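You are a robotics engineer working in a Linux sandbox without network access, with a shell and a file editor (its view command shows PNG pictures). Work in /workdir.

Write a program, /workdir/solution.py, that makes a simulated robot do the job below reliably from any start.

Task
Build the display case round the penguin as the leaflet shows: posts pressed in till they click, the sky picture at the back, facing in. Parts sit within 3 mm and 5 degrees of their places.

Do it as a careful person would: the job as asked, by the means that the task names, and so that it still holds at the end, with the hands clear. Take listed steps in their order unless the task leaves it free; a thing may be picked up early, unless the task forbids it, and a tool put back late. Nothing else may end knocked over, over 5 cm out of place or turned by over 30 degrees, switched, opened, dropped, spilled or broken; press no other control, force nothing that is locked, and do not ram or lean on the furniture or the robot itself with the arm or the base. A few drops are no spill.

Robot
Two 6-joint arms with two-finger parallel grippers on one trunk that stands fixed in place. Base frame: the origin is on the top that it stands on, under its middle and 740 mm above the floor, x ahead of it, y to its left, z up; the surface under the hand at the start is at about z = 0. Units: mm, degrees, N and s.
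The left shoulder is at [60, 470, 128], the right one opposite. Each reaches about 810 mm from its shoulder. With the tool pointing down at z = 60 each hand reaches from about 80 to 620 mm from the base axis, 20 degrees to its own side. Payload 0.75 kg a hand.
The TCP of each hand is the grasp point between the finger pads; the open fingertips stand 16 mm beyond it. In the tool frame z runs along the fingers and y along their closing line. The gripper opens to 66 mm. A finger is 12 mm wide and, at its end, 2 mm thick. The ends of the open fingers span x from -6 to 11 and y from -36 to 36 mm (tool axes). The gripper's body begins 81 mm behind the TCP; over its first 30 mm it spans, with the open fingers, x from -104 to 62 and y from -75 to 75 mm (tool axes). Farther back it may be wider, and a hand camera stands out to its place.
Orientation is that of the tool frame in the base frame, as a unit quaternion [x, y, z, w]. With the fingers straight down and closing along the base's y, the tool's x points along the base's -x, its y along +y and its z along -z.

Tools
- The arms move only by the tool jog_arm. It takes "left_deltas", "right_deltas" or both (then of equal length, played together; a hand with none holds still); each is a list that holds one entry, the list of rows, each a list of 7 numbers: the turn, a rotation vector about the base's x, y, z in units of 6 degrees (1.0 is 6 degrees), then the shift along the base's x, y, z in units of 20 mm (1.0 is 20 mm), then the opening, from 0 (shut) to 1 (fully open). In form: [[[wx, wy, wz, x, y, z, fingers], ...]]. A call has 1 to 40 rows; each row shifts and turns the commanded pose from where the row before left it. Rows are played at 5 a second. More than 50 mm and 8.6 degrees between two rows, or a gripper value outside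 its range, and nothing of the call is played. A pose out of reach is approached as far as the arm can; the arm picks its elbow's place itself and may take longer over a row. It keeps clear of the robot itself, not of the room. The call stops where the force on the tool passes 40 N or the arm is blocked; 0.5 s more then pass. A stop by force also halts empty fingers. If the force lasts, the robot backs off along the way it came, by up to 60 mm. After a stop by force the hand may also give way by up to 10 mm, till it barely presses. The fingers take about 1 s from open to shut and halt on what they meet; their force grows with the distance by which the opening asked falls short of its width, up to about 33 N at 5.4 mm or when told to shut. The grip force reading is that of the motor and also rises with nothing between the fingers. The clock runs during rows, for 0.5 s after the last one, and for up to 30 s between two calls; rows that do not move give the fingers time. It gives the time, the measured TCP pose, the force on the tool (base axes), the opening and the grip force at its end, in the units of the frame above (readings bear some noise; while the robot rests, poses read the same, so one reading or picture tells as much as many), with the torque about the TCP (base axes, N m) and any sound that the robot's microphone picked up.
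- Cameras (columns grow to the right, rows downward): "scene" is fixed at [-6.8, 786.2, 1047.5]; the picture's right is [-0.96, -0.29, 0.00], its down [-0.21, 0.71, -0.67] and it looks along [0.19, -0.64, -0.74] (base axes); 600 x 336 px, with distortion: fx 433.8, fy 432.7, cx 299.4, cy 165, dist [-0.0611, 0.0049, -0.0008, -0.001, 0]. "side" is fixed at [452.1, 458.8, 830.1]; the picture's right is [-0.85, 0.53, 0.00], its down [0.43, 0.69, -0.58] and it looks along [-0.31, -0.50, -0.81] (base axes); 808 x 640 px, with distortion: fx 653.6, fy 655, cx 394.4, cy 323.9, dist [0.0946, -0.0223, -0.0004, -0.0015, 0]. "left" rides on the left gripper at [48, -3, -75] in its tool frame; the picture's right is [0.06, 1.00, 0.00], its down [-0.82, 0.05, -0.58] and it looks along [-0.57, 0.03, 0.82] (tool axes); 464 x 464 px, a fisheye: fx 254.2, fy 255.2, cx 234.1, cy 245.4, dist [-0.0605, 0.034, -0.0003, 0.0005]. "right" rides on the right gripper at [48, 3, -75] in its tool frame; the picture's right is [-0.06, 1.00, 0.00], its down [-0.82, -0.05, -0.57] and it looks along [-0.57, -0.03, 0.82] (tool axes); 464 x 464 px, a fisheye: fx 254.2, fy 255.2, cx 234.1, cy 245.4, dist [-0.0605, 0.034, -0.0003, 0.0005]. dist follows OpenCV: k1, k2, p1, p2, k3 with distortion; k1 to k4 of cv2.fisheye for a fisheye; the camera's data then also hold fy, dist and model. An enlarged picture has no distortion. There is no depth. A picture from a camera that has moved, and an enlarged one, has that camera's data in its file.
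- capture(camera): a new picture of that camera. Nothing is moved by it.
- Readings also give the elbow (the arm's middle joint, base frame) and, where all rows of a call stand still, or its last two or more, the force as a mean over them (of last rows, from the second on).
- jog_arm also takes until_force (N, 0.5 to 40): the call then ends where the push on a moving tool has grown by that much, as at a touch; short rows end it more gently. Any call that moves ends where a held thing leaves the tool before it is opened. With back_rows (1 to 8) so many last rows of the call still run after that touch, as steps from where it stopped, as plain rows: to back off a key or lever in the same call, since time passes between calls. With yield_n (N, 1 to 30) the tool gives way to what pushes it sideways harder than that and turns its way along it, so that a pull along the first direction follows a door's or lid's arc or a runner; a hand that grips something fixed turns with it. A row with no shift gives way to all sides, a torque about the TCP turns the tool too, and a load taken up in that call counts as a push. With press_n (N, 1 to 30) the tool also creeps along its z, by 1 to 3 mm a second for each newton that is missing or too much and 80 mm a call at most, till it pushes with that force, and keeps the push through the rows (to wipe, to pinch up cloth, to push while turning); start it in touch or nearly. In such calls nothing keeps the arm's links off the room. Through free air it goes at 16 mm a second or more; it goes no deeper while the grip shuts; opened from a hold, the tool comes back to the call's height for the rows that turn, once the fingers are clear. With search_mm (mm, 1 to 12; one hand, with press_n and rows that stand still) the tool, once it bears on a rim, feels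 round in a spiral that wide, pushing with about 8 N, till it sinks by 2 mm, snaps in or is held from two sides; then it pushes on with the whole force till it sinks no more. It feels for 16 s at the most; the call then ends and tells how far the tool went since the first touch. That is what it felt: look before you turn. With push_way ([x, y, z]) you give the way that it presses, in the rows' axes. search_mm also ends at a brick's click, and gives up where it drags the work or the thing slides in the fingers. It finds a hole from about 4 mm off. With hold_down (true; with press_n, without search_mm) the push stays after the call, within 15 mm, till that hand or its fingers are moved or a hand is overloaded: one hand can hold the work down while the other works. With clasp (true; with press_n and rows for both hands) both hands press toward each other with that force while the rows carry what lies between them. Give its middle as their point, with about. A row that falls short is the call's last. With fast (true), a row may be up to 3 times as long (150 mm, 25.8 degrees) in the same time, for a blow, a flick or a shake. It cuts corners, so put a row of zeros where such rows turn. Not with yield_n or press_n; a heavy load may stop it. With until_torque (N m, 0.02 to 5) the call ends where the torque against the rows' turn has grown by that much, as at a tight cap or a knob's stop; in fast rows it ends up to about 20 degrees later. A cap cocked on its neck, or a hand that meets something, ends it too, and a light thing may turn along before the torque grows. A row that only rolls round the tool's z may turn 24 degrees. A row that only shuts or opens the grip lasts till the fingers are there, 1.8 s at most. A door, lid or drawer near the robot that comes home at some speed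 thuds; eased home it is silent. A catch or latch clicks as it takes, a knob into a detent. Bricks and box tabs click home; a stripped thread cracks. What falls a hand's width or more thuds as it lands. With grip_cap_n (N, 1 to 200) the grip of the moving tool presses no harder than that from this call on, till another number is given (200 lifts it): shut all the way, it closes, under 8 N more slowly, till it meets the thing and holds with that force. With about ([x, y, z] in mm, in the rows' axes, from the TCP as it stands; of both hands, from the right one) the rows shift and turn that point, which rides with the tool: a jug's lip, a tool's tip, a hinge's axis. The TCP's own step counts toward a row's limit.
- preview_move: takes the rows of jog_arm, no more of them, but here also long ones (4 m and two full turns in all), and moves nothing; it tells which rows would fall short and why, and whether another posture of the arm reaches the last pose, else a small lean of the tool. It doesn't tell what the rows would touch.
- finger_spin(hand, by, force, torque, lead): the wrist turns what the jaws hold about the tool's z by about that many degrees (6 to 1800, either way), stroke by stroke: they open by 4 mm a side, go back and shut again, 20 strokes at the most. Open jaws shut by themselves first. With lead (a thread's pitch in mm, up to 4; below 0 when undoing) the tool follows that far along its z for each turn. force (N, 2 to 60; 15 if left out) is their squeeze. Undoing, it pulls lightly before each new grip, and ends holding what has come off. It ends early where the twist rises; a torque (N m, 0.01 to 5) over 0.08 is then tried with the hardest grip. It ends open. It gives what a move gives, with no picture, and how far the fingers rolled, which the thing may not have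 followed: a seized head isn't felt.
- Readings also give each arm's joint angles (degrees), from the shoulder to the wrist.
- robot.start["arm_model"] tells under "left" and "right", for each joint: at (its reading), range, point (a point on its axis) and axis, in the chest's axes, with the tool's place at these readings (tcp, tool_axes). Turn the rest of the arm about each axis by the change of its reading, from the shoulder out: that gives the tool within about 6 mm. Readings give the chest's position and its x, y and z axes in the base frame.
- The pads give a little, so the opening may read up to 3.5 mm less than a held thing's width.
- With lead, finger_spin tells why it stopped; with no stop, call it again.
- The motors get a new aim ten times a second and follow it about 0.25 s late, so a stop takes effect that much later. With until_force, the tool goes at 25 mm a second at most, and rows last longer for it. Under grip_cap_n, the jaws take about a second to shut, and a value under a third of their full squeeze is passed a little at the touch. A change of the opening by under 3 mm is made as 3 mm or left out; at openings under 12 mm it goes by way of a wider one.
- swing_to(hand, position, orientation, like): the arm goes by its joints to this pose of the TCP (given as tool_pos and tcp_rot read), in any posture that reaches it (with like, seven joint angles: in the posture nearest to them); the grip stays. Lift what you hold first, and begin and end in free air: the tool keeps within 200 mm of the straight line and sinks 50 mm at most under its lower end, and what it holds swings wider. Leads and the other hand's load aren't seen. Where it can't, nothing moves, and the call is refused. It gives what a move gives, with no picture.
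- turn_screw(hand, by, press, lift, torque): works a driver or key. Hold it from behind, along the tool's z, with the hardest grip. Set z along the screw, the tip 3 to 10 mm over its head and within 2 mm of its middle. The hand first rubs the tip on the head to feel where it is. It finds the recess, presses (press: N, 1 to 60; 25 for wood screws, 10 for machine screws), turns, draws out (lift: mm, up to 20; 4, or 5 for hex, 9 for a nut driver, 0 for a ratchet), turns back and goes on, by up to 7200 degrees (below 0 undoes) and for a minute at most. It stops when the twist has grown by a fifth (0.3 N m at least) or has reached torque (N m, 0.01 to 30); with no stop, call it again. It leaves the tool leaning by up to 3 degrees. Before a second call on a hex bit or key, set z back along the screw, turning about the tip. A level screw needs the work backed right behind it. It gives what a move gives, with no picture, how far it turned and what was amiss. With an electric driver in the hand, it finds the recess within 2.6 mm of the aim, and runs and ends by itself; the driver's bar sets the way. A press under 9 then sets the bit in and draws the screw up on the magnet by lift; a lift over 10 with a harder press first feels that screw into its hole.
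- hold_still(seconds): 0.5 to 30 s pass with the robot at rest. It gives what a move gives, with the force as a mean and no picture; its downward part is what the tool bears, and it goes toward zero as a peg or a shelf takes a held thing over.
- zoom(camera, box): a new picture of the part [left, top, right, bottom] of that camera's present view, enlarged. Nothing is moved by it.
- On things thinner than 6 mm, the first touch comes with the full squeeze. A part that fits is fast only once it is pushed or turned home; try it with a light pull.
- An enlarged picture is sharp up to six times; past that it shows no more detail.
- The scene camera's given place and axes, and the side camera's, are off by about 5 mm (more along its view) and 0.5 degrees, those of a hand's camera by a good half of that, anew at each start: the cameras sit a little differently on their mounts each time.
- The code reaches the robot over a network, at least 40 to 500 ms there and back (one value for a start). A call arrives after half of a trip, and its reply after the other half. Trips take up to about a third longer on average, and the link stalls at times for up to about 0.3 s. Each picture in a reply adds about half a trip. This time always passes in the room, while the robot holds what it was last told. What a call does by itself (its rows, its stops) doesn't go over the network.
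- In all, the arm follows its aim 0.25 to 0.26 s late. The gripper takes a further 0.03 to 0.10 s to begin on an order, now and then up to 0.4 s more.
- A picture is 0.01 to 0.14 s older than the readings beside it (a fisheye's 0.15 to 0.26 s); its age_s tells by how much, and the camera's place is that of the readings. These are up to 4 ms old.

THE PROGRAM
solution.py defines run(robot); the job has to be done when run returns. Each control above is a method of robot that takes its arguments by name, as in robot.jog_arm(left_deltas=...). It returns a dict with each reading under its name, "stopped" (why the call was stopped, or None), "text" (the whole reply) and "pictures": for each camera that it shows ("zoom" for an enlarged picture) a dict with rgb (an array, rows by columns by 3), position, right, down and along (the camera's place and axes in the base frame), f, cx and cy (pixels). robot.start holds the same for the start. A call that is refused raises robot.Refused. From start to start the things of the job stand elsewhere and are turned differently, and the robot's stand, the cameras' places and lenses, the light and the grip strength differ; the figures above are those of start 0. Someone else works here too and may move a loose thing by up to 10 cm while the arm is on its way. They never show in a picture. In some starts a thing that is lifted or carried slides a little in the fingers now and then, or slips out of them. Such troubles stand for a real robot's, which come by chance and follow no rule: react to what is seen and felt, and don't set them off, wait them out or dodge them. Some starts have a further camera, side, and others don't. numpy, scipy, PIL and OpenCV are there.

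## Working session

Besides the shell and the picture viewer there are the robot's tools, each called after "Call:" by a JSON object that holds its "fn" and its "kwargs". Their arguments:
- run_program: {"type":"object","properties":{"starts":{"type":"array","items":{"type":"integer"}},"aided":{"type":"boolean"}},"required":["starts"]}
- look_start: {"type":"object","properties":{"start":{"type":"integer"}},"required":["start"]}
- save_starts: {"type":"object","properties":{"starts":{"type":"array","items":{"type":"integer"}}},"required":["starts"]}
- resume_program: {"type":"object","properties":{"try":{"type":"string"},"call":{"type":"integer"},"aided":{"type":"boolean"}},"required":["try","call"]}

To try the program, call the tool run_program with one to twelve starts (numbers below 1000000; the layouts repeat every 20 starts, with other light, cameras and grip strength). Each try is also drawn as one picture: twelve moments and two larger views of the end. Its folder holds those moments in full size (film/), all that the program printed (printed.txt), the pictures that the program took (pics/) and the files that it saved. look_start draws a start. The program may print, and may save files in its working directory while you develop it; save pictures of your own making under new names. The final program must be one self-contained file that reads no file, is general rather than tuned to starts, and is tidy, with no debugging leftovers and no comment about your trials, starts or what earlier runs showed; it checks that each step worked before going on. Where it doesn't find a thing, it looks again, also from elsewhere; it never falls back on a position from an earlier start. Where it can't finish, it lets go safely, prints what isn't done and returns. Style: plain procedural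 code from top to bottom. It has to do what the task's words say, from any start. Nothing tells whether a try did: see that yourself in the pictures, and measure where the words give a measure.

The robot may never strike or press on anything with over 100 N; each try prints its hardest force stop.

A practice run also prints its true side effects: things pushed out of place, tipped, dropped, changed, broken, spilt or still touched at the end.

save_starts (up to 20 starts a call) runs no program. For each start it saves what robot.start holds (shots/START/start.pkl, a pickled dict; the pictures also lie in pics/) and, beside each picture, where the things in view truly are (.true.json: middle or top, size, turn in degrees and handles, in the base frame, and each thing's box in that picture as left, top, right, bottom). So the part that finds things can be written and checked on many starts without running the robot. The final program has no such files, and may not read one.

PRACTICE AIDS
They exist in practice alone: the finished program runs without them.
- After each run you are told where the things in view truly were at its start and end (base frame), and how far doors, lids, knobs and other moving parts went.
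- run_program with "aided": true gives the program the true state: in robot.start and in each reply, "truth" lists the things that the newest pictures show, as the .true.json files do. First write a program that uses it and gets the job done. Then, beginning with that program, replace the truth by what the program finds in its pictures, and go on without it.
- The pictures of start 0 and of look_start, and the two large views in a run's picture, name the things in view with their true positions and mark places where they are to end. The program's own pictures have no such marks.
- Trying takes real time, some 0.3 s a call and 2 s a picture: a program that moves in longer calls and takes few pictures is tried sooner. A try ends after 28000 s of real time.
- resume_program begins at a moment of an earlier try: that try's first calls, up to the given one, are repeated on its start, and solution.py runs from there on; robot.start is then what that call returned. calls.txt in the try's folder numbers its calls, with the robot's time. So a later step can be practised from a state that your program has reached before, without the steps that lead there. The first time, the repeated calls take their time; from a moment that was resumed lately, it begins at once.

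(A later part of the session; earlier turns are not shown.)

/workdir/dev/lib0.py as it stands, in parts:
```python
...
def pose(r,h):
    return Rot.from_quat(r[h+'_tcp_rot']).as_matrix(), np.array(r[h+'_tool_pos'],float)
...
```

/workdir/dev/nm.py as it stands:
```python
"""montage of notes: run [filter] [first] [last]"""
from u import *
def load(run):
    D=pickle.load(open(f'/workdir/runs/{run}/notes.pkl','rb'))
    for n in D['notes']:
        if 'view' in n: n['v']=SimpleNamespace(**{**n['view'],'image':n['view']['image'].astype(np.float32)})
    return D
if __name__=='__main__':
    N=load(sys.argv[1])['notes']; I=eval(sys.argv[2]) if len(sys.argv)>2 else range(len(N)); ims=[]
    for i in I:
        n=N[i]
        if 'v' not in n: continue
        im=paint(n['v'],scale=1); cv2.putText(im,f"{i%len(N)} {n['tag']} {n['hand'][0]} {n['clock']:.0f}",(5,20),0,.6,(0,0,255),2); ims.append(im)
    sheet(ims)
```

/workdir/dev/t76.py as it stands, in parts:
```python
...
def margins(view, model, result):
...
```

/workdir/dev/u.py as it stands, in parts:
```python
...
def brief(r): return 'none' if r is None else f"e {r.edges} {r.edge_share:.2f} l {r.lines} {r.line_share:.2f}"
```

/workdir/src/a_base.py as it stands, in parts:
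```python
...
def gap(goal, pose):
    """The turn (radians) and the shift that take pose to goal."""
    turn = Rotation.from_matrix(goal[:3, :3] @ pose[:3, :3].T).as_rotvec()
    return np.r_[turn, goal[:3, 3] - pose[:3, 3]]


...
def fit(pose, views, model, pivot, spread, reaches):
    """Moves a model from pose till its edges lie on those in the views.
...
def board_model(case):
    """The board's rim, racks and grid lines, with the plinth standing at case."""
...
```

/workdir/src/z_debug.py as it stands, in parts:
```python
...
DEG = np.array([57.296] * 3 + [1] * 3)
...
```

Call:
{"fn": "run_program", "kwargs": {"starts": [203,205,211,215,217,218,219,220,221,228,229,232]}}

```text
start 203: the program ran to its end; ended at 542 s after 444 calls; force stops 0; side effects: case pane is still touched; picture: runs/029_start203/film.png
truly, at the start (base frame, mm): sky pane middle [370.0, -215.0, 68.0], turned -90.0 degrees; clear pane middle [310.0, -215.0, 68.0], turned -90.0 degrees; clear pane middle [250.0, -215.0, 68.0], turned -90.0 degrees; clear pane middle [190.0, -215.0, 68.0], turned -90.0 degrees; case lid middle [152.0, 248.0, 22.0], turned 99.0 degrees; grooved corner post middle [355.0, 290.0, 75.0], turned -90.0 degrees; grooved corner post middle [355.0, 235.0, 75.0], turned -90.0 degrees; grooved corner post middle [355.0, 180.0, 75.0], turned -90.0 degrees; grooved corner post middle [355.0, 125.0, 75.0], turned -90.0 degrees; penguin plinth middle [275.0, 0.0, 54.0], turned -90.0 degrees; blue work board middle [295.0, 0.0, 16.0], turned -90.0 degrees; display case leaflet middle [580.0, 15.0, 133.0], turned -87.0 degrees; clay doughnut middle [240.0, 580.0, 9.0], turned 90.0 degrees
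truly, at the end (base frame, mm): sky pane middle [324.0, 6.0, 86.0], turned -91.0 degrees; clear pane middle [310.0, -215.0, 68.0], turned -90.0 degrees; clear pane middle [250.0, -215.0, 68.0], turned -90.0 degrees; clear pane middle [273.0, 228.0, 236.0], turned 0.0 degrees; case lid middle [152.0, 248.0, 22.0], turned 99.0 degrees; grooved corner post middle [322.0, -46.0, 83.0], turned -91.0 degrees; grooved corner post middle [218.0, -44.0, 83.0], turned -90.0 degrees; grooved corner post middle [220.0, 60.0, 83.0], turned -91.0 degrees; grooved corner post middle [324.0, 58.0, 83.0], turned -91.0 degrees; penguin plinth middle [271.0, 7.0, 54.0], turned -91.0 degrees; blue work board middle [295.0, 0.0, 16.0], turned -90.0 degrees; display case leaflet middle [580.0, 15.0, 133.0], turned -87.0 degrees; clay doughnut middle [240.0, 580.0, 9.0], turned 90.0 degrees
Stopped, since the left hand's camera does not see the board. Not done: left pane, right pane, front pane, lid.

start 205: the program ran to its end; ended at 829 s after 743 calls; force stops 0; side effects: none; picture: runs/029_start205/film.png
truly, at the start (base frame, mm): sky pane middle [420.0, -165.0, 68.0], turned -90.0 degrees; clear pane middle [360.0, -165.0, 68.0], turned -90.0 degrees; clear pane middle [300.0, -165.0, 68.0], turned -90.0 degrees; clear pane middle [240.0, -165.0, 68.0], turned -90.0 degrees; case lid middle [221.0, 277.0, 22.0], turned -37.0 degrees; grooved corner post middle [405.0, 340.0, 75.0], turned -90.0 degrees; grooved corner post middle [405.0, 285.0, 75.0], turned -90.0 degrees; grooved corner post middle [405.0, 230.0, 75.0], turned -90.0 degrees; grooved corner post middle [405.0, 175.0, 75.0], turned -90.0 degrees; penguin plinth middle [325.0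, 50.0, 54.0], turned -90.0 degrees; blue work board middle [345.0, 50.0, 16.0], turned -90.0 degrees; display case leaflet middle [621.0, -9.0, 133.0], turned -93.0 degrees
truly, at the end (base frame, mm): sky pane middle [378.0, 52.0, 86.0], turned -88.0 degrees; clear pane middle [327.0, -1.0, 86.0], turned -178.0 degrees; clear pane middle [274.0, 49.0, 86.0], turned -88.0 degrees; clear pane middle [325.0, 102.0, 86.0], turned 2.0 degrees; case lid middle [327.0, 50.0, 154.0], turned 2.0 degrees; grooved corner post middle [380.0, 0.0, 83.0], turned -88.0 degrees; grooved corner post middle [276.0, -3.0, 83.0], turned -88.0 degrees; grooved corner post middle [272.0, 101.0, 83.0], turned -88.0 degrees; grooved corner post middle [376.0, 104.0, 83.0], turned -89.0 degrees; penguin plinth middle [326.0, 51.0, 54.0], turned -88.0 degrees; blue work board middle [345.0, 50.0, 16.0], turned -90.0 degrees; display case leaflet middle [621.0, -9.0, 133.0], turned -93.0 degrees; clay doughnut middle [290.0, 630.0, 9.0], turned 90.0 degrees
The display case is built.

start 211: the program ran to its end; ended at 834 s after 694 calls; force stops 0; side effects: none; picture: runs/029_start211/film.png
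truly, at the start (base frame, mm): sky pane middle [420.0, -165.0, 68.0], turned -90.0 degrees; clear pane middle [360.0, -165.0, 68.0], turned -90.0 degrees; clear pane middle [300.0, -165.0, 68.0], turned -90.0 degrees; clear pane middle [240.0, -165.0, 68.0], turned -90.0 degrees; case lid middle [247.0, 271.0, 22.0], turned -17.0 degrees; grooved corner post middle [405.0, 340.0, 75.0], turned -90.0 degrees; grooved corner post middle [405.0, 285.0, 75.0], turned -90.0 degrees; grooved corner post middle [405.0, 230.0, 75.0], turned -90.0 degrees; grooved corner post middle [405.0, 175.0, 75.0], turned -90.0 degrees; penguin plinth middle [325.0, 50.0, 54.0], turned -90.0 degrees; blue work board middle [345.0, 50.0, 16.0], turned -90.0 degrees; display case leaflet middle [628.0, -31.0, 133.0], turned -94.0 degrees
truly, at the end (base frame, mm): sky pane middle [376.0, 51.0, 86.0], turned -90.0 degrees; clear pane middle [324.0, -1.0, 86.0], turned 180.0 degrees; clear pane middle [271.0, 51.0, 86.0], turned -90.0 degrees; clear pane middle [323.0, 103.0, 86.0], turned 0.0 degrees; case lid middle [324.0, 51.0, 154.0], turned 0.0 degrees; grooved corner post middle [375.0, -1.0, 83.0], turned -90.0 degrees; grooved corner post middle [271.0, -1.0, 83.0], turned -90.0 degrees; grooved corner post middle [272.0, 103.0, 83.0], turned -90.0 degrees; grooved corner post middle [376.0, 103.0, 83.0], turned -90.0 degrees; penguin plinth middle [324.0, 51.0, 54.0], turned -90.0 degrees; blue work board middle [345.0, 50.0, 16.0], turned -90.0 degrees; display case leaflet middle [628.0, -31.0, 133.0], turned -94.0 degrees; clay doughnut middle [290.0, 630.0, 9.0], turned 90.0 degrees
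The display case is built.

start 215: the program ran to its end; ended at 1253 s after 954 calls; force stops 0; side effects: none; picture: runs/029_start215/film.png
truly, at the start (base frame, mm): sky pane middle [370.0, -215.0, 68.0], turned -90.0 degrees; clear pane middle [310.0, -215.0, 68.0], turned -90.0 degrees; clear pane middle [250.0, -215.0, 68.0], turned -90.0 degrees; clear pane middle [190.0, -215.0, 68.0], turned -90.0 degrees; case lid middle [247.0, 255.0, 22.0], turned -10.0 degrees; grooved corner post middle [355.0, 290.0, 75.0], turned -90.0 degrees; grooved corner post middle [355.0, 235.0, 75.0], turned -90.0 degrees; grooved corner post middle [355.0, 180.0, 75.0], turned -90.0 degrees; grooved corner post middle [355.0, 125.0, 75.0], turned -90.0 degrees; penguin plinth middle [275.0, 0.0, 54.0], turned -90.0 degrees; blue work board middle [295.0, 0.0, 16.0], turned -90.0 degrees; display case leaflet middle [590.0, 2.0, 133.0], turned -89.0 degrees
truly, at the end (base frame, mm): sky pane middle [323.0, 6.0, 86.0], turned -93.0 degrees; clear pane middle [268.0, -44.0, 86.0], turned 177.0 degrees; clear pane middle [220.0, 12.0, 86.0], turned -93.0 degrees; clear pane middle [275.0, 60.0, 86.0], turned -3.0 degrees; case lid middle [272.0, 8.0, 154.0], turned -3.0 degrees; grooved corner post middle [320.0, -46.0, 83.0], turned -93.0 degrees; grooved corner post middle [217.0, -40.0, 83.0], turned -93.0 degrees; grooved corner post middle [223.0, 63.0, 83.0], turned -93.0 degrees; grooved corner post middle [327.0, 57.0, 83.0], turned -93.0 degrees; penguin plinth middle [272.0, 9.0, 54.0], turned -93.0 degrees; blue work board middle [295.0, 0.0, 16.0], turned -90.0 degrees; display case leaflet middle [590.0, 2.0, 133.0], turned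 -89.0 degrees; clay doughnut middle [240.0, 580.0, 9.0], turned 90.0 degrees
The display case is built.

start 217: the program ran to its end; ended at 767 s after 706 calls; force stops 0; side effects: none; picture: runs/029_start217/film.png
truly, at the start (base frame, mm): sky pane middle [420.0, -215.0, 68.0], turned -90.0 degrees; clear pane middle [360.0, -215.0, 68.0], turned -90.0 degrees; clear pane middle [300.0, -215.0, 68.0], turned -90.0 degrees; clear pane middle [240.0, -215.0, 68.0], turned -90.0 degrees; case lid middle [189.0, 229.0, 21.0], turned -105.0 degrees; grooved corner post middle [405.0, 290.0, 75.0], turned -90.0 degrees; grooved corner post middle [405.0, 235.0, 75.0], turned -90.0 degrees; grooved corner post middle [405.0, 180.0, 75.0], turned -90.0 degrees; grooved corner post middle [405.0, 125.0, 75.0], turned -90.0 degrees; penguin plinth middle [325.0, 0.0, 54.0], turned -90.0 degrees; blue work board middle [345.0, 0.0, 16.0], turned -90.0 degrees; display case leaflet middle [618.0, -52.0, 133.0], turned -92.0 degrees
truly, at the end (base frame, mm): sky pane middle [375.0, 2.0, 86.0], turned -92.0 degrees; clear pane middle [320.0, -48.0, 86.0], turned 178.0 degrees; clear pane middle [270.0, 6.0, 86.0], turned -92.0 degrees; clear pane middle [325.0, 56.0, 86.0], turned -2.0 degrees; case lid middle [323.0, 3.0, 154.0], turned -92.0 degrees; grooved corner post middle [372.0, -50.0, 83.0], turned -92.0 degrees; grooved corner post middle [268.0, -46.0, 83.0], turned -92.0 degrees; grooved corner post middle [272.0, 57.0, 83.0], turned -92.0 degrees; grooved corner post middle [376.0, 53.0, 83.0], turned -92.0 degrees; penguin plinth middle [322.0, 3.0, 54.0], turned -92.0 degrees; blue work board middle [345.0, 0.0, 16.0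], turned -90.0 degrees; display case leaflet middle [618.0, -52.0, 133.0], turned -92.0 degrees; clay doughnut middle [290.0, 580.0, 9.0], turned 90.0 degrees
truly, parts that move: pink mailer right inner wall turns from 90 (shut) to 0 (open) degrees: 0 at the start, 0 to 0 on the way, 0 at the end
The display case is built.

start 218: the program ran to its end; ended at 743 s after 711 calls; force stops 0; side effects: none; picture: runs/029_start218/film.png
truly, at the start (base frame, mm): sky pane middle [370.0, -215.0, 68.0], turned -90.0 degrees; clear pane middle [310.0, -215.0, 68.0], turned -90.0 degrees; clear pane middle [250.0, -215.0, 68.0], turned -90.0 degrees; clear pane middle [190.0, -215.0, 68.0], turned -90.0 degrees; case lid middle [151.0, 177.0, 22.0], turned -1.0 degrees; grooved corner post middle [355.0, 290.0, 75.0], turned -90.0 degrees; grooved corner post middle [355.0, 235.0, 75.0], turned -90.0 degrees; grooved corner post middle [355.0, 180.0, 75.0], turned -90.0 degrees; grooved corner post middle [355.0, 125.0, 75.0], turned -90.0 degrees; penguin plinth middle [275.0, 0.0, 54.0], turned -90.0 degrees; blue work board middle [295.0, 0.0, 16.0], turned -90.0 degrees; display case leaflet middle [571.0, -26.0, 133.0], turned -93.0 degrees
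truly, at the end (base frame, mm): sky pane middle [325.0, 2.0, 86.0], turned -89.0 degrees; clear pane middle [274.0, -51.0, 86.0], turned -179.0 degrees; clear pane middle [221.0, 0.0, 86.0], turned -89.0 degrees; clear pane middle [273.0, 54.0, 86.0], turned 1.0 degrees; case lid middle [273.0, 1.0, 154.0], turned 1.0 degrees; grooved corner post middle [326.0, -50.0, 83.0], turned -89.0 degrees; grooved corner post middle [222.0, -51.0, 83.0], turned -89.0 degrees; grooved corner post middle [221.0, 53.0, 83.0], turned -89.0 degrees; grooved corner post middle [325.0, 54.0, 83.0], turned -89.0 degrees; penguin plinth middle [274.0, 1.0, 54.0], turned -89.0 degrees; blue work board middle [295.0, 0.0, 16.0], turned -90.0 degrees; display case leaflet middle [571.0, -26.0, 133.0], turned -93.0 degrees; clay doughnut middle [240.0, 580.0, 9.0], turned 90.0 degrees
The display case is built.

start 219: the program ran to its end; ended at 776 s after 699 calls; force stops 0; side effects: none; picture: runs/029_start219/film.png
truly, at the start (base frame, mm): sky pane middle [420.0, -165.0, 68.0], turned -90.0 degrees; clear pane middle [360.0, -165.0, 68.0], turned -90.0 degrees; clear pane middle [300.0, -165.0, 68.0], turned -90.0 degrees; clear pane middle [240.0, -165.0, 68.0], turned -90.0 degrees; case lid middle [287.0, 348.0, 22.0], turned 12.0 degrees; grooved corner post middle [405.0, 340.0, 75.0], turned -90.0 degrees; grooved corner post middle [405.0, 285.0, 75.0], turned -90.0 degrees; grooved corner post middle [405.0, 230.0, 75.0], turned -90.0 degrees; grooved corner post middle [405.0, 175.0, 75.0], turned -90.0 degrees; penguin plinth middle [325.0, 50.0, 54.0], turned -90.0 degrees; blue work board middle [345.0, 50.0, 16.0], turned -90.0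 degrees; display case leaflet middle [641.0, 57.0, 133.0], turned -89.0 degrees; clay doughnut middle [290.0, 630.0, 9.0], turned 90.0 degrees
truly, at the end (base frame, mm): sky pane middle [377.0, 52.0, 86.0], turned -90.0 degrees; clear pane middle [325.0, -1.0, 86.0], turned -180.0 degrees; clear pane middle [272.0, 52.0, 86.0], turned -90.0 degrees; clear pane middle [325.0, 103.0, 86.0], turned 0.0 degrees; case lid middle [325.0, 51.0, 154.0], turned 0.0 degrees; grooved corner post middle [377.0, -1.0, 83.0], turned -90.0 degrees; grooved corner post middle [273.0, -1.0, 83.0], turned -89.0 degrees; grooved corner post middle [272.0, 103.0, 83.0], turned -90.0 degrees; grooved corner post middle [376.0, 103.0, 83.0], turned -90.0 degrees; penguin plinth middle [325.0, 51.0, 54.0], turned -90.0 degrees; blue work board middle [345.0, 50.0, 16.0], turned -90.0 degrees; display case leaflet middle [641.0, 57.0, 133.0], turned -89.0 degrees; clay doughnut middle [290.0, 630.0, 9.0], turned 90.0 degrees
truly, parts that move: pink mailer right inner wall turns from 90 (shut) to 0 (open) degrees: 0 at the start, 0 to 0 on the way, 0 at the end; pink mailer right wall top turns from 90 (shut) to 0 (open) degrees: 0 at the start, 0 to 0 on the way, 0 at the end; pink mailer right back ear turns from 90 (shut) to 0 (open) degrees: 0 at the start, 0 to 0 on the way, 0 at the end
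The display case is built.

start 220: the program ran to its end; ended at 790 s after 721 calls; force stops 0; side effects: none; picture: runs/029_start220/film.png
truly, at the start (base frame, mm): sky pane middle [370.0, -215.0, 68.0], turned -90.0 degrees; clear pane middle [310.0, -215.0, 68.0], turned -90.0 degrees; clear pane middle [250.0, -215.0, 68.0], turned -90.0 degrees; clear pane middle [190.0, -215.0, 68.0], turned -90.0 degrees; case lid middle [154.0, 174.0, 22.0], turned 0.0 degrees; grooved corner post middle [355.0, 290.0, 75.0], turned -90.0 degrees; grooved corner post middle [355.0, 235.0, 75.0], turned -90.0 degrees; grooved corner post middle [355.0, 180.0, 75.0], turned -90.0 degrees; grooved corner post middle [355.0, 125.0, 75.0], turned -90.0 degrees; penguin plinth middle [275.0, 0.0, 54.0], turned -90.0 degrees; blue work board middle [295.0, 0.0, 16.0], turned -90.0 degrees; display case leaflet middle [577.0, 21.0, 133.0], turned -92.0 degrees
truly, at the end (base frame, mm): sky pane middle [325.0, 1.0, 86.0], turned -91.0 degrees; clear pane middle [273.0, -50.0, 86.0], turned 179.0 degrees; clear pane middle [221.0, 3.0, 86.0], turned -91.0 degrees; clear pane middle [273.0, 54.0, 86.0], turned -1.0 degrees; case lid middle [274.0, 2.0, 154.0], turned -1.0 degrees; grooved corner post middle [324.0, -51.0, 83.0], turned -90.0 degrees; grooved corner post middle [220.0, -49.0, 83.0], turned -91.0 degrees; grooved corner post middle [222.0, 55.0, 83.0], turned -91.0 degrees; grooved corner post middle [326.0, 53.0, 83.0], turned -91.0 degrees; penguin plinth middle [273.0, 2.0, 54.0], turned -91.0 degrees; blue work board middle [295.0, 0.0, 16.0], turned -90.0 degrees; display case leaflet middle [577.0, 21.0, 133.0], turned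 -92.0 degrees; clay doughnut middle [240.0, 580.0, 9.0], turned 90.0 degrees
The display case is built.

start 221: the program ran to its end; ended at 786 s after 704 calls; force stops 0; side effects: none; picture: runs/029_start221/film.png
truly, at the start (base frame, mm): sky pane middle [420.0, -165.0, 68.0], turned -90.0 degrees; clear pane middle [360.0, -165.0, 68.0], turned -90.0 degrees; clear pane middle [300.0, -165.0, 68.0], turned -90.0 degrees; clear pane middle [240.0, -165.0, 68.0], turned -90.0 degrees; case lid middle [256.0, 329.0, 22.0], turned -93.0 degrees; grooved corner post middle [405.0, 340.0, 75.0], turned -90.0 degrees; grooved corner post middle [405.0, 285.0, 75.0], turned -90.0 degrees; grooved corner post middle [405.0, 230.0, 75.0], turned -90.0 degrees; grooved corner post middle [405.0, 175.0, 75.0], turned -90.0 degrees; penguin plinth middle [325.0, 50.0, 54.0], turned -90.0 degrees; blue work board middle [345.0, 50.0, 16.0], turned -90.0 degrees; display case leaflet middle [634.0, -26.0, 133.0], turned -90.0 degrees
truly, at the end (base frame, mm): sky pane middle [375.0, 51.0, 86.0], turned -91.0 degrees; clear pane middle [322.0, -1.0, 86.0], turned 179.0 degrees; clear pane middle [271.0, 53.0, 86.0], turned -91.0 degrees; clear pane middle [324.0, 103.0, 86.0], turned -1.0 degrees; case lid middle [324.0, 51.0, 154.0], turned -91.0 degrees; grooved corner post middle [375.0, -1.0, 83.0], turned -90.0 degrees; grooved corner post middle [271.0, 0.0, 83.0], turned -90.0 degrees; grooved corner post middle [272.0, 104.0, 83.0], turned -91.0 degrees; grooved corner post middle [376.0, 103.0, 83.0], turned -91.0 degrees; penguin plinth middle [323.0, 52.0, 54.0], turned -91.0 degrees; blue work board middle [345.0, 50.0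, 16.0], turned -90.0 degrees; display case leaflet middle [634.0, -26.0, 133.0], turned -90.0 degrees; clay doughnut middle [290.0, 630.0, 9.0], turned 90.0 degrees
truly, parts that move: pink mailer right inner wall turns from 90 (shut) to 0 (open) degrees: 0 at the start, 0 to 0 on the way, 0 at the end; pink mailer right wall top turns from 90 (shut) to 0 (open) degrees: 0 at the start, 0 to 0 on the way, 0 at the end
The display case is built.

start 228: the program ran to its end; ended at 879 s after 797 calls; force stops 0; side effects: none; picture: runs/029_start228/film.png
truly, at the start (base frame, mm): sky pane middle [370.0, -165.0, 68.0], turned -90.0 degrees; clear pane middle [310.0, -165.0, 68.0], turned -90.0 degrees; clear pane middle [250.0, -165.0, 68.0], turned -90.0 degrees; clear pane middle [190.0, -165.0, 68.0], turned -90.0 degrees; case lid middle [228.0, 353.0, 22.0], turned 89.0 degrees; grooved corner post middle [355.0, 340.0, 75.0], turned -90.0 degrees; grooved corner post middle [355.0, 285.0, 75.0], turned -90.0 degrees; grooved corner post middle [355.0, 230.0, 75.0], turned -90.0 degrees; grooved corner post middle [355.0, 175.0, 75.0], turned -90.0 degrees; penguin plinth middle [275.0, 50.0, 54.0], turned -90.0 degrees; blue work board middle [295.0, 50.0, 16.0], turned -90.0 degrees; display case leaflet middle [576.0, 70.0, 133.0], turned -89.0 degrees
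truly, at the end (base frame, mm): sky pane middle [324.0, 53.0, 86.0], turned -91.0 degrees; clear pane middle [272.0, 2.0, 86.0], turned 179.0 degrees; clear pane middle [220.0, 55.0, 86.0], turned -91.0 degrees; clear pane middle [273.0, 106.0, 86.0], turned -1.0 degrees; case lid middle [273.0, 53.0, 154.0], turned 89.0 degrees; grooved corner post middle [324.0, 1.0, 83.0], turned -90.0 degrees; grooved corner post middle [220.0, 3.0, 83.0], turned -90.0 degrees; grooved corner post middle [221.0, 107.0, 83.0], turned -91.0 degrees; grooved corner post middle [325.0, 105.0, 83.0], turned -91.0 degrees; penguin plinth middle [272.0, 54.0, 54.0], turned -91.0 degrees; blue work board middle [295.0, 50.0, 16.0], turned -90.0 degrees; display case leaflet middle [576.0, 70.0, 133.0], turned -89.0 degrees; clay doughnut middle [240.0, 630.0, 9.0], turned 90.0 degrees
truly, parts that move: pink mailer right inner wall turns from 90 (shut) to 0 (open) degrees: 0 at the start, 0 to 0 on the way, 0 at the end; pink mailer right wall top turns from 90 (shut) to 0 (open) degrees: 0 at the start, 0 to 0 on the way, 0 at the end; pink mailer right back ear turns from 90 (shut) to 0 (open) degrees: 0 at the start, 0 to 0 on the way, 0 at the end
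The display case is built.

start 229: the program ran to its end; ended at 1067 s after 700 calls; force stops 0; side effects: none; picture: runs/029_start229/film.png
truly, at the start (base frame, mm): sky pane middle [370.0, -215.0, 68.0], turned -90.0 degrees; clear pane middle [310.0, -215.0, 68.0], turned -90.0 degrees; clear pane middle [250.0, -215.0, 68.0], turned -90.0 degrees; clear pane middle [190.0, -215.0, 68.0], turned -90.0 degrees; case lid middle [137.0, 234.0, 21.0], turned 140.0 degrees; grooved corner post middle [355.0, 290.0, 75.0], turned -90.0 degrees; grooved corner post middle [355.0, 235.0, 75.0], turned -90.0 degrees; grooved corner post middle [355.0, 180.0, 75.0], turned -90.0 degrees; grooved corner post middle [355.0, 125.0, 75.0], turned -90.0 degrees; penguin plinth middle [275.0, 0.0, 54.0], turned -90.0 degrees; blue work board middle [295.0, 0.0, 16.0], turned -90.0 degrees; display case leaflet middle [571.0, 7.0, 133.0], turned -89.0 degrees
truly, at the end (base frame, mm): sky pane middle [327.0, 5.0, 86.0], turned -89.0 degrees; clear pane middle [275.0, -47.0, 86.0], turned -179.0 degrees; clear pane middle [223.0, 4.0, 86.0], turned -89.0 degrees; clear pane middle [274.0, 56.0, 86.0], turned 1.0 degrees; case lid middle [274.0, 4.0, 154.0], turned -179.0 degrees; grooved corner post middle [327.0, -47.0, 83.0], turned -89.0 degrees; grooved corner post middle [223.0, -48.0, 83.0], turned -90.0 degrees; grooved corner post middle [222.0, 56.0, 83.0], turned -89.0 degrees; grooved corner post middle [326.0, 57.0, 83.0], turned -89.0 degrees; penguin plinth middle [274.0, 4.0, 54.0], turned -89.0 degrees; blue work board middle [295.0, 0.0, 16.0], turned -90.0 degrees; display case leaflet middle [571.0, 7.0, 133.0], turned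 -89.0 degrees; clay doughnut middle [240.0, 580.0, 9.0], turned 90.0 degrees
truly, parts that move: pink mailer right inner wall turns from 90 (shut) to 0 (open) degrees: 0 at the start, 0 to 0 on the way, 0 at the end
The display case is built.

start 232: the program ran to its end; ended at 740 s after 705 calls; force stops 0; side effects: none; picture: runs/029_start232/film.png
truly, at the start (base frame, mm): sky pane middle [370.0, -265.0, 68.0], turned -90.0 degrees; clear pane middle [310.0, -265.0, 68.0], turned -90.0 degrees; clear pane middle [250.0, -265.0, 68.0], turned -90.0 degrees; clear pane middle [190.0, -265.0, 68.0], turned -90.0 degrees; case lid middle [229.0, 256.0, 22.0], turned -1.0 degrees; grooved corner post middle [355.0, 240.0, 75.0], turned -90.0 degrees; grooved corner post middle [355.0, 185.0, 75.0], turned -90.0 degrees; grooved corner post middle [355.0, 130.0, 75.0], turned -90.0 degrees; grooved corner post middle [355.0, 75.0, 75.0], turned -90.0 degrees; penguin plinth middle [275.0, -50.0, 54.0], turned -90.0 degrees; blue work board middle [295.0, -50.0, 16.0], turned -90.0 degrees; display case leaflet middle [582.0, -55.0, 133.0], turned -89.0 degrees
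truly, at the end (base frame, mm): sky pane middle [327.0, -47.0, 86.0], turned -90.0 degrees; clear pane middle [275.0, -100.0, 86.0], turned -180.0 degrees; clear pane middle [222.0, -48.0, 86.0], turned -90.0 degrees; clear pane middle [274.0, 5.0, 86.0], turned -180.0 degrees; case lid middle [275.0, -48.0, 154.0], turned 0.0 degrees; grooved corner post middle [327.0, -100.0, 83.0], turned -90.0 degrees; grooved corner post middle [223.0, -100.0, 83.0], turned -90.0 degrees; grooved corner post middle [222.0, 4.0, 83.0], turned -90.0 degrees; grooved corner post middle [326.0, 4.0, 83.0], turned -90.0 degrees; penguin plinth middle [275.0, -48.0, 54.0], turned -90.0 degrees; blue work board middle [295.0, -50.0, 16.0], turned -90.0 degrees; display case leaflet middle [582.0, -55.0, 133.0], turned -89.0 degrees; clay doughnut middle [240.0, 530.0, 9.0], turned 90.0 degrees
truly, parts that move: pink mailer right inner wall turns from 90 (shut) to 0 (open) degrees: 0 at the start, 0 to 0 on the way, 0 at the end; pink mailer right wall top turns from 90 (shut) to 0 (open) degrees: 0 at the start, 0 to 0 on the way, 0 at the end; pink mailer right back ear turns from 90 (shut) to 0 (open) degrees: 0 at the start, 0 to 0 on the way, 0 at the end
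The display case is built.
```

```bash
cd /workdir; dev/sm 029; echo; awk '/PANE left/{p=1} p' runs/029_start203/say.txt | grep -v glide | head -60
```

```text
203: P P P P | backr | leftl <381  n86 LOST 0> <384  n87 LOST 108> <387  n88 LOST 108> <389  n89 RETRY the left hand's camera does not see the board> | leftl <398  n90 LOST 0> <401  n91 LOST 108> <404  n92 LOST 108> <406  n93 RETRY the left hand's camera does not see the board> | leftl <415  n94 LOST 0> <418  n95 LOST 108> <421  n96 LOST 108> <423  n97 RETRY the left hand's camera does not see the board> | leftl <432  n98 LOST 0> <435  n99 LOST 108> <438  n100 LOST 108> <440  n101 TROUBLE the left hand's camera does not see the board> 
205: P P P P | backr | leftl <405  n98 NOT IN> <434  n108 peck> <444  n108 peck> | rightr | frontr h0.142 | LID     [-0.05 -0.04 -0.04 0.57 -0.67 -0.07]
211: P P P P | backr | leftl | rightr | frontr | LID     [-0.03 0.01 0.01 0.34 -0.57 -0.22]
215: P P P P | backr | leftl <418  n98 peck> <425  n98 peck> <433  n98 peck> <435  n98 NOT IN> <469  n108 peck> <480  n108 peck> <491  n108 peck> <493  n108 NOT IN> <500  n113 NOT SEEN> <532  n123 peck> <541  n123 peck> <550  n123 peck> <552  n123 NOT IN> <554  n123 RETRY a pane does not go into its grooves> | leftl <601  n140 NOT IN> <642  n155 NOT IN> | rightr | frontr | LID     [-0.01 0.04 0.03 0.38 -0.62 -0.31]
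217: P P P P | backr | leftl | rightr | frontr | LID     [-0.05 0.01 -0. 0.69 -0.57 -0.3 ]
218: P P P P | backr | leftl | rightr | frontr | LID     [-0.07 0.04 -0.07 -0.14 -0.66 -0.29]
219: f0.83 P P P P | backr | leftl | rightr | frontr | LID     [-0.07 0.08 0.02 0.13 -0.65 -0.16]
220: P P P P | backr <318  n77 NOT IN> | leftl | rightr | frontr | LID     [-0. -0.01 0.01 0.59 -0.13 -0.21]
221: P P P P | backr | leftl | rightr | frontr | LID     [-0.05 -0. -0.18 0.47 -0.18 -0.36]
228: P P P P | backr | leftl | rightr | frontr | LID     [-0.03 0.04 -0.06 0.61 -0.5 -0.32]
229: P P P P | backr | leftl | rightr | frontr | LID     [-0.02 0.04 0.06 -0.28 -0.58 -0.3 ]
232: P P P P | backr | leftr | rightr | frontr | LID     [-0.1 0.01 -0.09 0.39 -0.52 -0.21]

 359   401 n84  PANE left left [  0.    0.  103.6]
 377   427 n86    taken  l 0.1 0.0 -0.1 | 3.7 0.2 0.9 F -2.1 6.9 -0.5 w 1.9 30.9
 381   435 n86  LOST 0
 384   439 n87  LOST 108
 387   444 n88  LOST 108
 389   449 n89  RETRY the left hand's camera does not see the board
 394   457 n90  case [-0.    0.    0.65 -0.29 -0.12 -0.  ] e 37 0.61
 394   457 n90  case [ 0.   -0.    2.29  2.06 12.01  0.  ] e 33 0.53
 394   457 n90  case [ -0.     0.    -8.78 -13.69  12.32  -0.  ] e 37 0.61
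 394   457 n90  PANE left left [  0.    0.  103.6]
 398   463 n90  LOST 0
 401   467 n91  LOST 108
 404   472 n92  LOST 108
 406   477 n93  RETRY the left hand's camera does not see the board
 411   485 n94  case [-0.    0.    0.35 -0.1  -0.27 -0.  ] e 40 0.65
 411   485 n94  case [-0.   -0.    2.87  4.83 11.46  0.  ] e 32 0.52
 411   485 n94  case [ -0.    -0.    -4.76 -15.3   11.55   0.  ] e 37 0.60
 411   485 n94  PANE left left [  0.    0.  103.6]
 415   491 n94  LOST 0
 418   495 n95  LOST 108
 421   500 n96  LOST 108
 423   505 n97  RETRY the left hand's camera does not see the board
 428   513 n98  case [ 0.   -0.   -1.03  1.2   0.17  0.  ] e 38 0.61
 428   513 n98  case [-0.   -0.    2.95  4.58 12.02 -0.  ] e 33 0.53
 428   513 n98  case [  0.    -0.    -5.5  -14.69  12.     0.  ] e 38 0.61
 428   513 n98  PANE left left [  0.    0.  103.6]
 432   520 n98  LOST 0
 435   524 n99  LOST 108
 438   528 n100 LOST 108
 440   534 n101 TROUBLE the left hand's camera does not see the board
```

```bash
cd /workdir/dev; python3 nm.py 029_start203 "[85,86,87,88,89,91,92,93]"; cat > t79.py <<'E'
from t76 import *
N=load('029_start203')['notes']
for i in (85,86,87,88,89,91,92,93):
    n=N[i]; v=n['v']; m=board_model(n['case']); T=n['pose']
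    for re in ((7,5,4,2),(20,14,8,5,4,3,2)):
        q=fit(np.eye(4),[v],m,v.pose[:3,3],(4,4,4,10,10,10),re)
        print(i,n['tag'],T[:3,3].round(),brief(q),margins(v,m,q),gap(q.pose@v.pose,v.pose)*DEG)
E
python3 t79.py
```

```text
85 look [ -87. -142.  230.] e 195 0.91 l 277 0.55 [126, 64] [-0.  0.  0. -0.  0. -0.]
85 look [ -87. -142.  230.] e 195 0.91 l 281 0.56 [126, 64] [ 0.   -0.    0.01 -0.02 -0.02  0.02]
86 look [ -86. -148.  187.] e 182 0.86 l 310 0.64 [120, 59] [ 0.    0.    0.    0.   -0.02  0.01]
86 look [ -86. -148.  187.] e 182 0.86 l 310 0.64 [120, 59] [ 0.    0.    0.    0.   -0.02  0.  ]
87 lost [-101.  131.  290.] e 203 0.68 l 10 0.05 [95, 43] [ 2.05  1.1  -1.36  4.65  3.17  7.08]
87 lost [-101.  131.  290.] e 256 0.86 l 17 0.09 [151, 56] [ 1.16  0.84 -0.65 -0.56  2.42 -3.23]
88 lost [-127.  170.  322.] e 213 0.68 l 3 0.03 [90, 50] [ 2.26  1.13 -1.18  3.12  0.93  8.61]
88 lost [-127.  170.  322.] e 272 0.87 l 6 0.05 [139, 57] [ 1.26  1.01 -0.68 -0.1   1.34 -2.98]
89 lost [-154.  203.  352.] e 275 0.85 l 2 0.05 [103, 52] [ 1.44  0.89 -1.12  1.78  2.74 -2.62]
89 lost [-154.  203.  352.] e 283 0.87 l 3 0.07 [103, 49] [ 1.65  0.82 -0.95  0.46  0.76 -2.15]
91 lost [  4.  53. 285.] e 126 0.93 l 31 0.13 [97, 18] [ 0.87  2.48 -0.88  4.37  4.8  -0.05]
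91 lost [  4.  53. 285.] e 126 0.93 l 32 0.14 [96, 18] [ 0.88  2.48 -0.88  4.38  4.74 -0.01]
92 lost [-38.  52. 313.] e 147 0.82 l 15 0.06 [58, 30] [ 0.99  2.27 -1.09  3.88  5.02 -0.06]
92 lost [-38.  52. 313.] e 148 0.83 l 14 0.06 [56, 30] [ 0.97  2.25 -1.1   3.75  5.19 -0.12]
93 lost [-80.  50. 340.] e 167 0.81 l 13 0.05 [62, 39] [ 1.18  2.32 -1.25  5.58  4.35 -0.17]
93 lost [-80.  50. 340.] e 172 0.86 l 7 0.03 [62, 39] [ 1.2   2.35 -1.24  5.61  4.05  0.16]
```

View /workdir/dev/t.png

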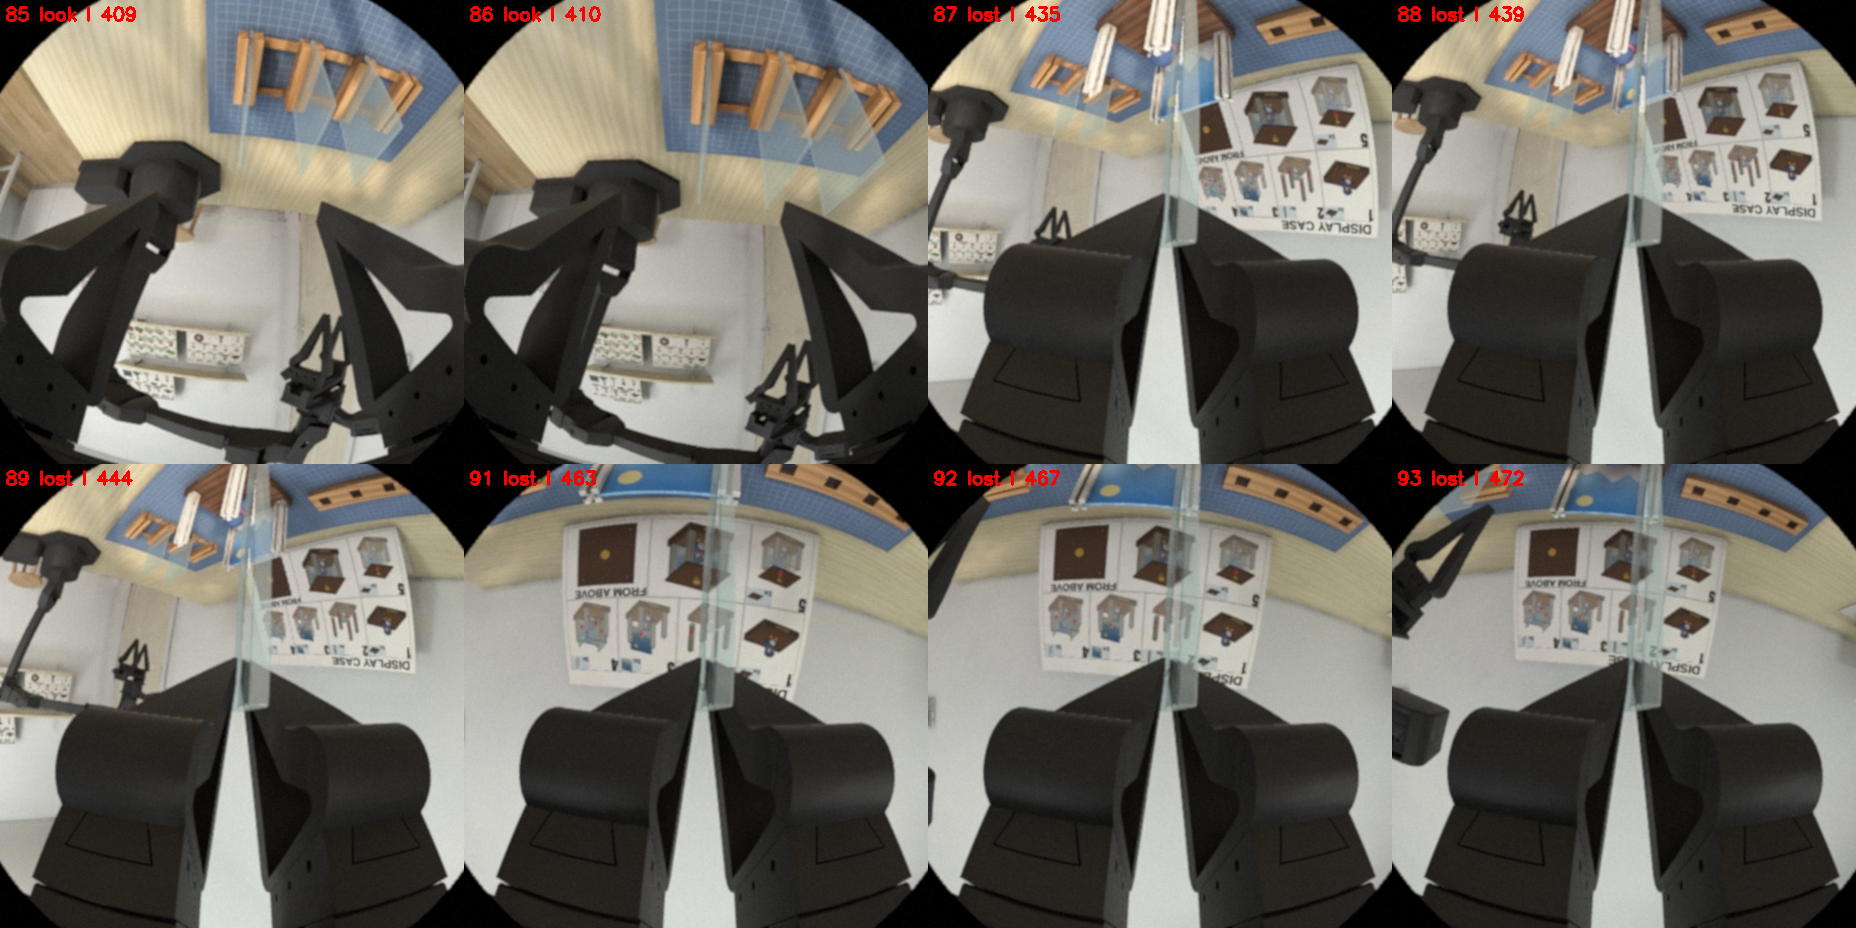

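```bash
cd /workdir; awk '/PANE left/{p=1} /PANE right/{p=0} p' runs/029_start215/say.txt | awk '/glide/{g=$0; next} {if(g&&/peck|NOT|posts/)print g; g=""; print}' | cut -c1-140 | grep -v " case " | head -90; echo; awk '/PANE left/{p=1} /PANE right/{p=0} p' runs/029_start205/say.txt | awk '/glide/{g=$0; next} {if(g&&/peck|NOT|posts/)print g; g=""; print}' | cut -c1-140
```

```text
 363   495 n84  PANE left left [  0.    0.  103.6]
 379   522 n86    taken  l 0.3 0.2 0.1 | 1.1 -0.7 -1.6 F -1.3 4.8 -0.5 w 2.0 29.1
 392   541 n92  posts [-0.    0.    0.48  0.25 -0.34 -0.  ] e 156 0.81
 392   541 n92  posts [ 0.    0.    0.04  0.09  0.14 -0.  ] e 122 0.79
 392   541 n92  pane [0.35 0.69 1.96 1.4  1.93 3.54] [np.int64(54), np.int64(71)] 0.84
 400   554 n93    glide  l 0.3 0.2 -0.2 | -0.1 0.6 -0.6 F 0.1 0.2 0.1 0
 404   554 n97  posts [ 0.    0.   -0.04 -0.04 -0.06 -0.  ] e 158 0.82
 404   554 n97  posts [ 0.    0.    0.1   0.01 -0.23 -0.  ] e 103 0.72
 404   554 n97  pane [-0.16 -0.05  2.07 -2.16  0.39 -1.28] [np.int64(66), np.int64(74)] 0.8
 418   574 n98    glide  l -0.2 -0.3 -0.1 | -0.0 -0.5 5.5 F -0.9 -0.1 5.8 2.6
 418   574 n98  peck
 425   583 n98    glide  l 0.0 -0.5 -0.3 | 1.2 -0.7 4.8 F -1.3 0.1 6.6 7.5
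 425   583 n98  peck
 433   593 n98    glide  l 0.1 -0.5 -0.2 | 2.7 -0.4 3.4 F 1.7 -0.3 7.1 8.2
 433   593 n98  peck
 435   595 n98  NOT IN
 442   600 n102 posts [ 0.   -0.   -0.15 -0.02  0.11 -0.  ] e 157 0.81
 442   600 n102 posts [ 0.    0.    0.16  0.03 -0.35 -0.  ] e 101 0.73
 442   600 n102 pane [ 0.6   1.82 -0.5  -2.09  0.93  1.93] [np.int64(77), np.int64(91)] 0.78
 452   616 n103   glide  l -0.1 0.1 -0.2 | -0.9 -0.9 0.1 F 0.0 -0.8 2.0 7.6
 456   616 n107 posts [ 0.   -0.   -0.18 -0.01  0.48 -0.  ] e 159 0.82
 456   616 n107 posts [ 0.    0.    0.16  0.04 -0.3  -0.  ] e 101 0.75
 456   616 n107 pane [ 0.65  0.67  1.6  -0.68  2.22 -2.07] [np.int64(75), np.int64(75)] 0.79
 469   635 n108   glide  l -0.3 -0.5 0.2 | 0.8 0.2 2.3 F -1.0 1.7 5.4 12.5
 469   635 n108 peck
 480   649 n108   glide  l -0.7 -0.4 -0.2 | 0.8 -1.1 2.1 F -1.0 -0.3 6.6 10.7
 480   649 n108 peck
 491   662 n108   glide  l -0.4 -0.5 -0.2 | 0.8 -0.8 2.1 F -0.6 -1.0 8.0 10.9
 491   662 n108 peck
 493   665 n108 NOT IN
 500   670 n112 posts [ 0.    0.   -0.18  0.04  0.27 -0.  ] e 154 0.79
 500   670 n112 posts [ 0.    0.    0.18  0.06 -0.33 -0.  ] e 100 0.75
 500   670 n112 pane [-1.78  1.16  0.41 -1.52 -2.14  1.48] [np.int64(65), np.int64(64)] 0.56
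 500   670 n113 NOT SEEN
 505   674 n117 posts [ 0.    0.   -0.17 -0.08  0.31 -0.  ] e 161 0.83
 505   674 n117 posts [ 0.    0.    0.17  0.05 -0.33 -0.  ] e 104 0.78
 505   674 n117 pane [-0.67 -0.42  1.83  1.46  0.43  2.65] [np.int64(62), np.int64(66)] 0.79
 517   692 n118   glide  l -0.2 -0.0 0.1 | -0.6 -1.0 -0.3 F 0.1 -5.3 1.3 4.9
 521   692 n122 posts [ 0.    0.   -0.17 -0.04  0.28 -0.  ] e 159 0.82
 521   692 n122 posts [ 0.    0.    0.13  0.04 -0.25 -0.  ] e 103 0.77
 521   692 n122 pane [ 0.66 -1.15 -0.55 -0.06  1.06 -1.88] [np.int64(64), np.int64(89)] 0.7
 532   709 n123   glide  l -0.3 -0.8 0.2 | 2.7 -0.5 3.2 F 1.5 -4.6 6.3 4.0
 532   709 n123 peck
 541   720 n123   glide  l -0.6 -0.3 0.4 | 1.1 -0.7 3.2 F 1.6 -1.2 6.3 9.2
 541   720 n123 peck
 550   731 n123   glide  l -0.4 -0.7 0.2 | 2.0 -0.5 2.2 F 1.8 -1.5 7.0 7.3
 550   731 n123 peck
 552   734 n123 NOT IN
 554   737 n123 RETRY a pane does not go into its grooves
 560   748 n124 PANE left left [  0.    0.  103.6]
 569   757 n129 posts [ 0.    0.    0.28 -0.66 -0.94 -0.  ] e 159 0.82
 569   757 n129 posts [ 0.    0.    0.12  0.03 -0.28 -0.  ] e 101 0.75
 569   757 n129 pane [ 0.42  2.64 -0.3  -5.6   0.62  2.32] [np.int64(41), np.int64(93)] 0.83
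 578   771 n130   glide  l -0.3 0.1 -0.2 | 1.0 -0.8 -0.1 F -0.5 1.9 0.4 4.2
 582   771 n134 posts [ 0.    0.   -0.1  -0.21  0.22 -0.  ] e 161 0.83
 582   771 n134 posts [ 0.    0.    0.08  0.01 -0.24 -0.  ] e 106 0.79
 582   771 n134 pane [ 0.29  0.5   0.08  0.8   0.5  -1.26] [np.int64(65), np.int64(65)] 0.7
 597   792 n135   glide  l 0.1 1.1 -0.1 | 0.6 -0.2 0.3 F 0.1 -1.0 1.8 0.1
 601   792 n139 posts [ 0.    0.   -0.11  0.13  0.28 -0.  ] e 161 0.83
 601   792 n139 posts [ 0.    0.    0.16  0.17  0.07 -0.  ] e 123 0.84
 601   792 n139 pane [ 0.8  -0.73  1.43  0.07  2.42 -1.14] [np.int64(59), np.int64(63)] 0.76
 601   792 n140 corners [ 48.85   2.51 -14.3  -47.08   0.14 -11.62]
 601   792 n140 NOT IN
 608   800 n144 posts [ 0.    0.   -0.13 -0.14 -0.02 -0.  ] e 161 0.83
 608   800 n144 posts [ 0.    0.    0.17  0.09 -0.26 -0.  ] e 105 0.78
 608   800 n144 pane [ 0.84 -0.21  1.68  1.3   1.49  1.33] [np.int64(64), np.int64(60)] 0.75
 617   814 n145   glide  l 0.1 0.1 0.1 | 0.9 0.8 -0.9 F 0.3 -1.1 1.8 2.4
 621   814 n149 posts [ 0.    0.   -0.18 -0.12  0.17 -0.  ] e 161 0.83
 621   814 n149 posts [ 0.    0.    0.14  0.06 -0.25 -0.  ] e 106 0.79
 621   814 n149 pane [ 0.55  0.78 -0.48 -1.15  0.91 -0.64] [np.int64(81), np.int64(81)] 0.64
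 638   838 n150   glide  l 0.5 0.6 -0.3 | 0.5 -0.0 -0.4 F 0.1 0.2 2.1 0.4
 642   838 n154 posts [ 0.    0.   -0.15 -0.07  0.22 -0.  ] e 164 0.85
 642   838 n154 posts [ 0.    0.    0.18  0.12 -0.11 -0.  ] e 123 0.84
 642   838 n154 pane [ 1.51 -0.78  1.25  0.01  3.44 -0.39] [np.int64(55), np.int64(69)] 0.84
 642   838 n155 corners [ 49.2    3.42 -13.88 -46.75   0.71 -12.31]
 642   838 n155 NOT IN
 649   845 n159 posts [ 0.    0.   -0.16 -0.17  0.22 -0.  ] e 158 0.81
 649   845 n159 posts [ 0.    0.    0.14  0.07 -0.22 -0.  ] e 102 0.76
 649   845 n159 pane [-0.14  0.64  0.09 -1.6   0.07  3.3 ] [np.int64(62), np.int64(84)] 0.82
 661   863 n160   glide  l -0.0 0.2 0.0 | -0.5 0.7 -0.3 F 0.6 -0.4 1.8 9.3
 665   863 n164 posts [-0.   -0.   -0.14 -0.11  0.22 -0.  ] e 159 0.82
 665   863 n164 posts [ 0.    0.    0.14  0.11 -0.09 -0.  ] e 125 0.80
 665   863 n164 pane [-0.67  0.62  0.39 -0.85 -0.68 -2.09] [np.int64(82), np.int64(71)] 0.66
 679   883 n165   glide  l -0.1 1.1 -0.4 | -0.6 -0.6 -2.0 F -2.5 -1.1 3.9 0
 683   883 n169 posts [ 0.    0.   -0.36  0.11  0.13 -0.  ] e 162 0.83
 683   883 n169 posts [ 0.    0.    0.1   0.1   0.06 -0.  ] e 122 0.84
 683   883 n169 pane [-0.55 -1.03  0.15  1.68 -0.52  0.56] [np.int64(84), np.int64(84)] 0.77
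 683   883 n170 corners [ 49.23  -0.52 -14.47 -46.75  -0.08 -12.57]
 699   906 n170   seated l 0.2 -0.5 -0.1 | 0.5 0.2 7.1 F -1.9 -0.1 3.6 w 2.0
 706   916 n172 home 0.384

 362   411 n84  PANE left left [ 0.   0.  98.2]
 380   436 n86    taken  l -0.3 -0.2 0.2 | 0.1 -1.2 0.6 F -0.1 2.8 2.0 w 1.9 32.7
 393   452 n92  posts [ 0.    0.    0.29 -0.26 -0.62 -0.  ] e 161 0.83
 393   452 n92  posts [ 0.    0.   -0.11 -0.06  0.13 -0.  ] e 114 0.75
 393   452 n92  pane [ 1.2   1.12  1.94 -0.31  2.63 -1.13] [np.int64(96), np.int64(71)] 0.75
 401   463 n93    glide  l -0.0 -0.0 0.1 | 0.8 -0.8 -0.3 F 1.3 -3.9 0.9 1.8
 405   463 n97  posts [ 0.   -0.    0.09  0.03 -0.21 -0.  ] e 157 0.81
 405   463 n97  posts [ 0.   -0.   -0.25 -0.12  0.34 -0.  ] e 111 0.78
 405   463 n97  pane [ 0.21 -0.58  0.44 -0.41  0.7   0.71] [np.int64(88), np.int64(69)] 0.81
 405   463 n98  NOT IN
 412   468 n102 posts [ 0.   -0.    0.26  0.14 -0.29 -0.  ] e 152 0.78
 412   468 n102 posts [ 0.   -0.   -0.27 -0.16  0.3  -0.  ] e 106 0.70
 412   468 n102 pane [-0.27  0.02  0.75 -0.2   0.03 -0.37] [np.int64(81), np.int64(82)] 0.85
 419   477 n103   glide  l -0.0 0.3 0.1 | 0.4 0.6 0.3 F -0.2 -1.0 1.5 0.6
 423   477 n107 posts [ 0.    0.    0.29  0.22 -0.29 -0.  ] e 151 0.78
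 423   477 n107 posts [ 0.    0.   -0.17 -0.08  0.25 -0.  ] e 105 0.69
 423   477 n107 pane [ 0.74 -0.11  0.54  0.23  1.28 -0.32] [np.int64(93), np.int64(93)] 0.88
 434   490 n108   glide  l 0.0 -0.6 -0.2 | 0.8 -0.5 3.0 F 0.7 -1.8 6.3 6.2
 434   490 n108 peck
 444   500 n108   glide  l -0.5 -0.7 -0.3 | 1.1 -1.4 3.0 F -0.2 -2.3 7.2 11.2
 444   500 n108 peck
 461   518 n108   glide  l -0.3 1.9 0.0 | 0.3 0.0 -0.4 F 2.5 -4.9 0.3 0
 465   518 n112 posts [ 0.    0.    0.09  0.06 -0.36 -0.  ] e 150 0.77
 465   518 n112 posts [-0.   -0.   -0.14 -0.09  0.13 -0.  ] e 98 0.75
 465   518 n112 pane [ 0.35  0.07  0.92 -0.04  0.94  5.64] [np.int64(64), np.int64(68)] 0.69
 465   518 n113 corners [ 48.86   0.54  -9.31 -47.02  -0.2   -4.71]
 482   537 n113   seated l -0.4 -0.6 0.1 | 1.5 -0.8 4.7 F -0.4 -0.7 3.1 w 1.9
 489   545 n115 home 0.267
```

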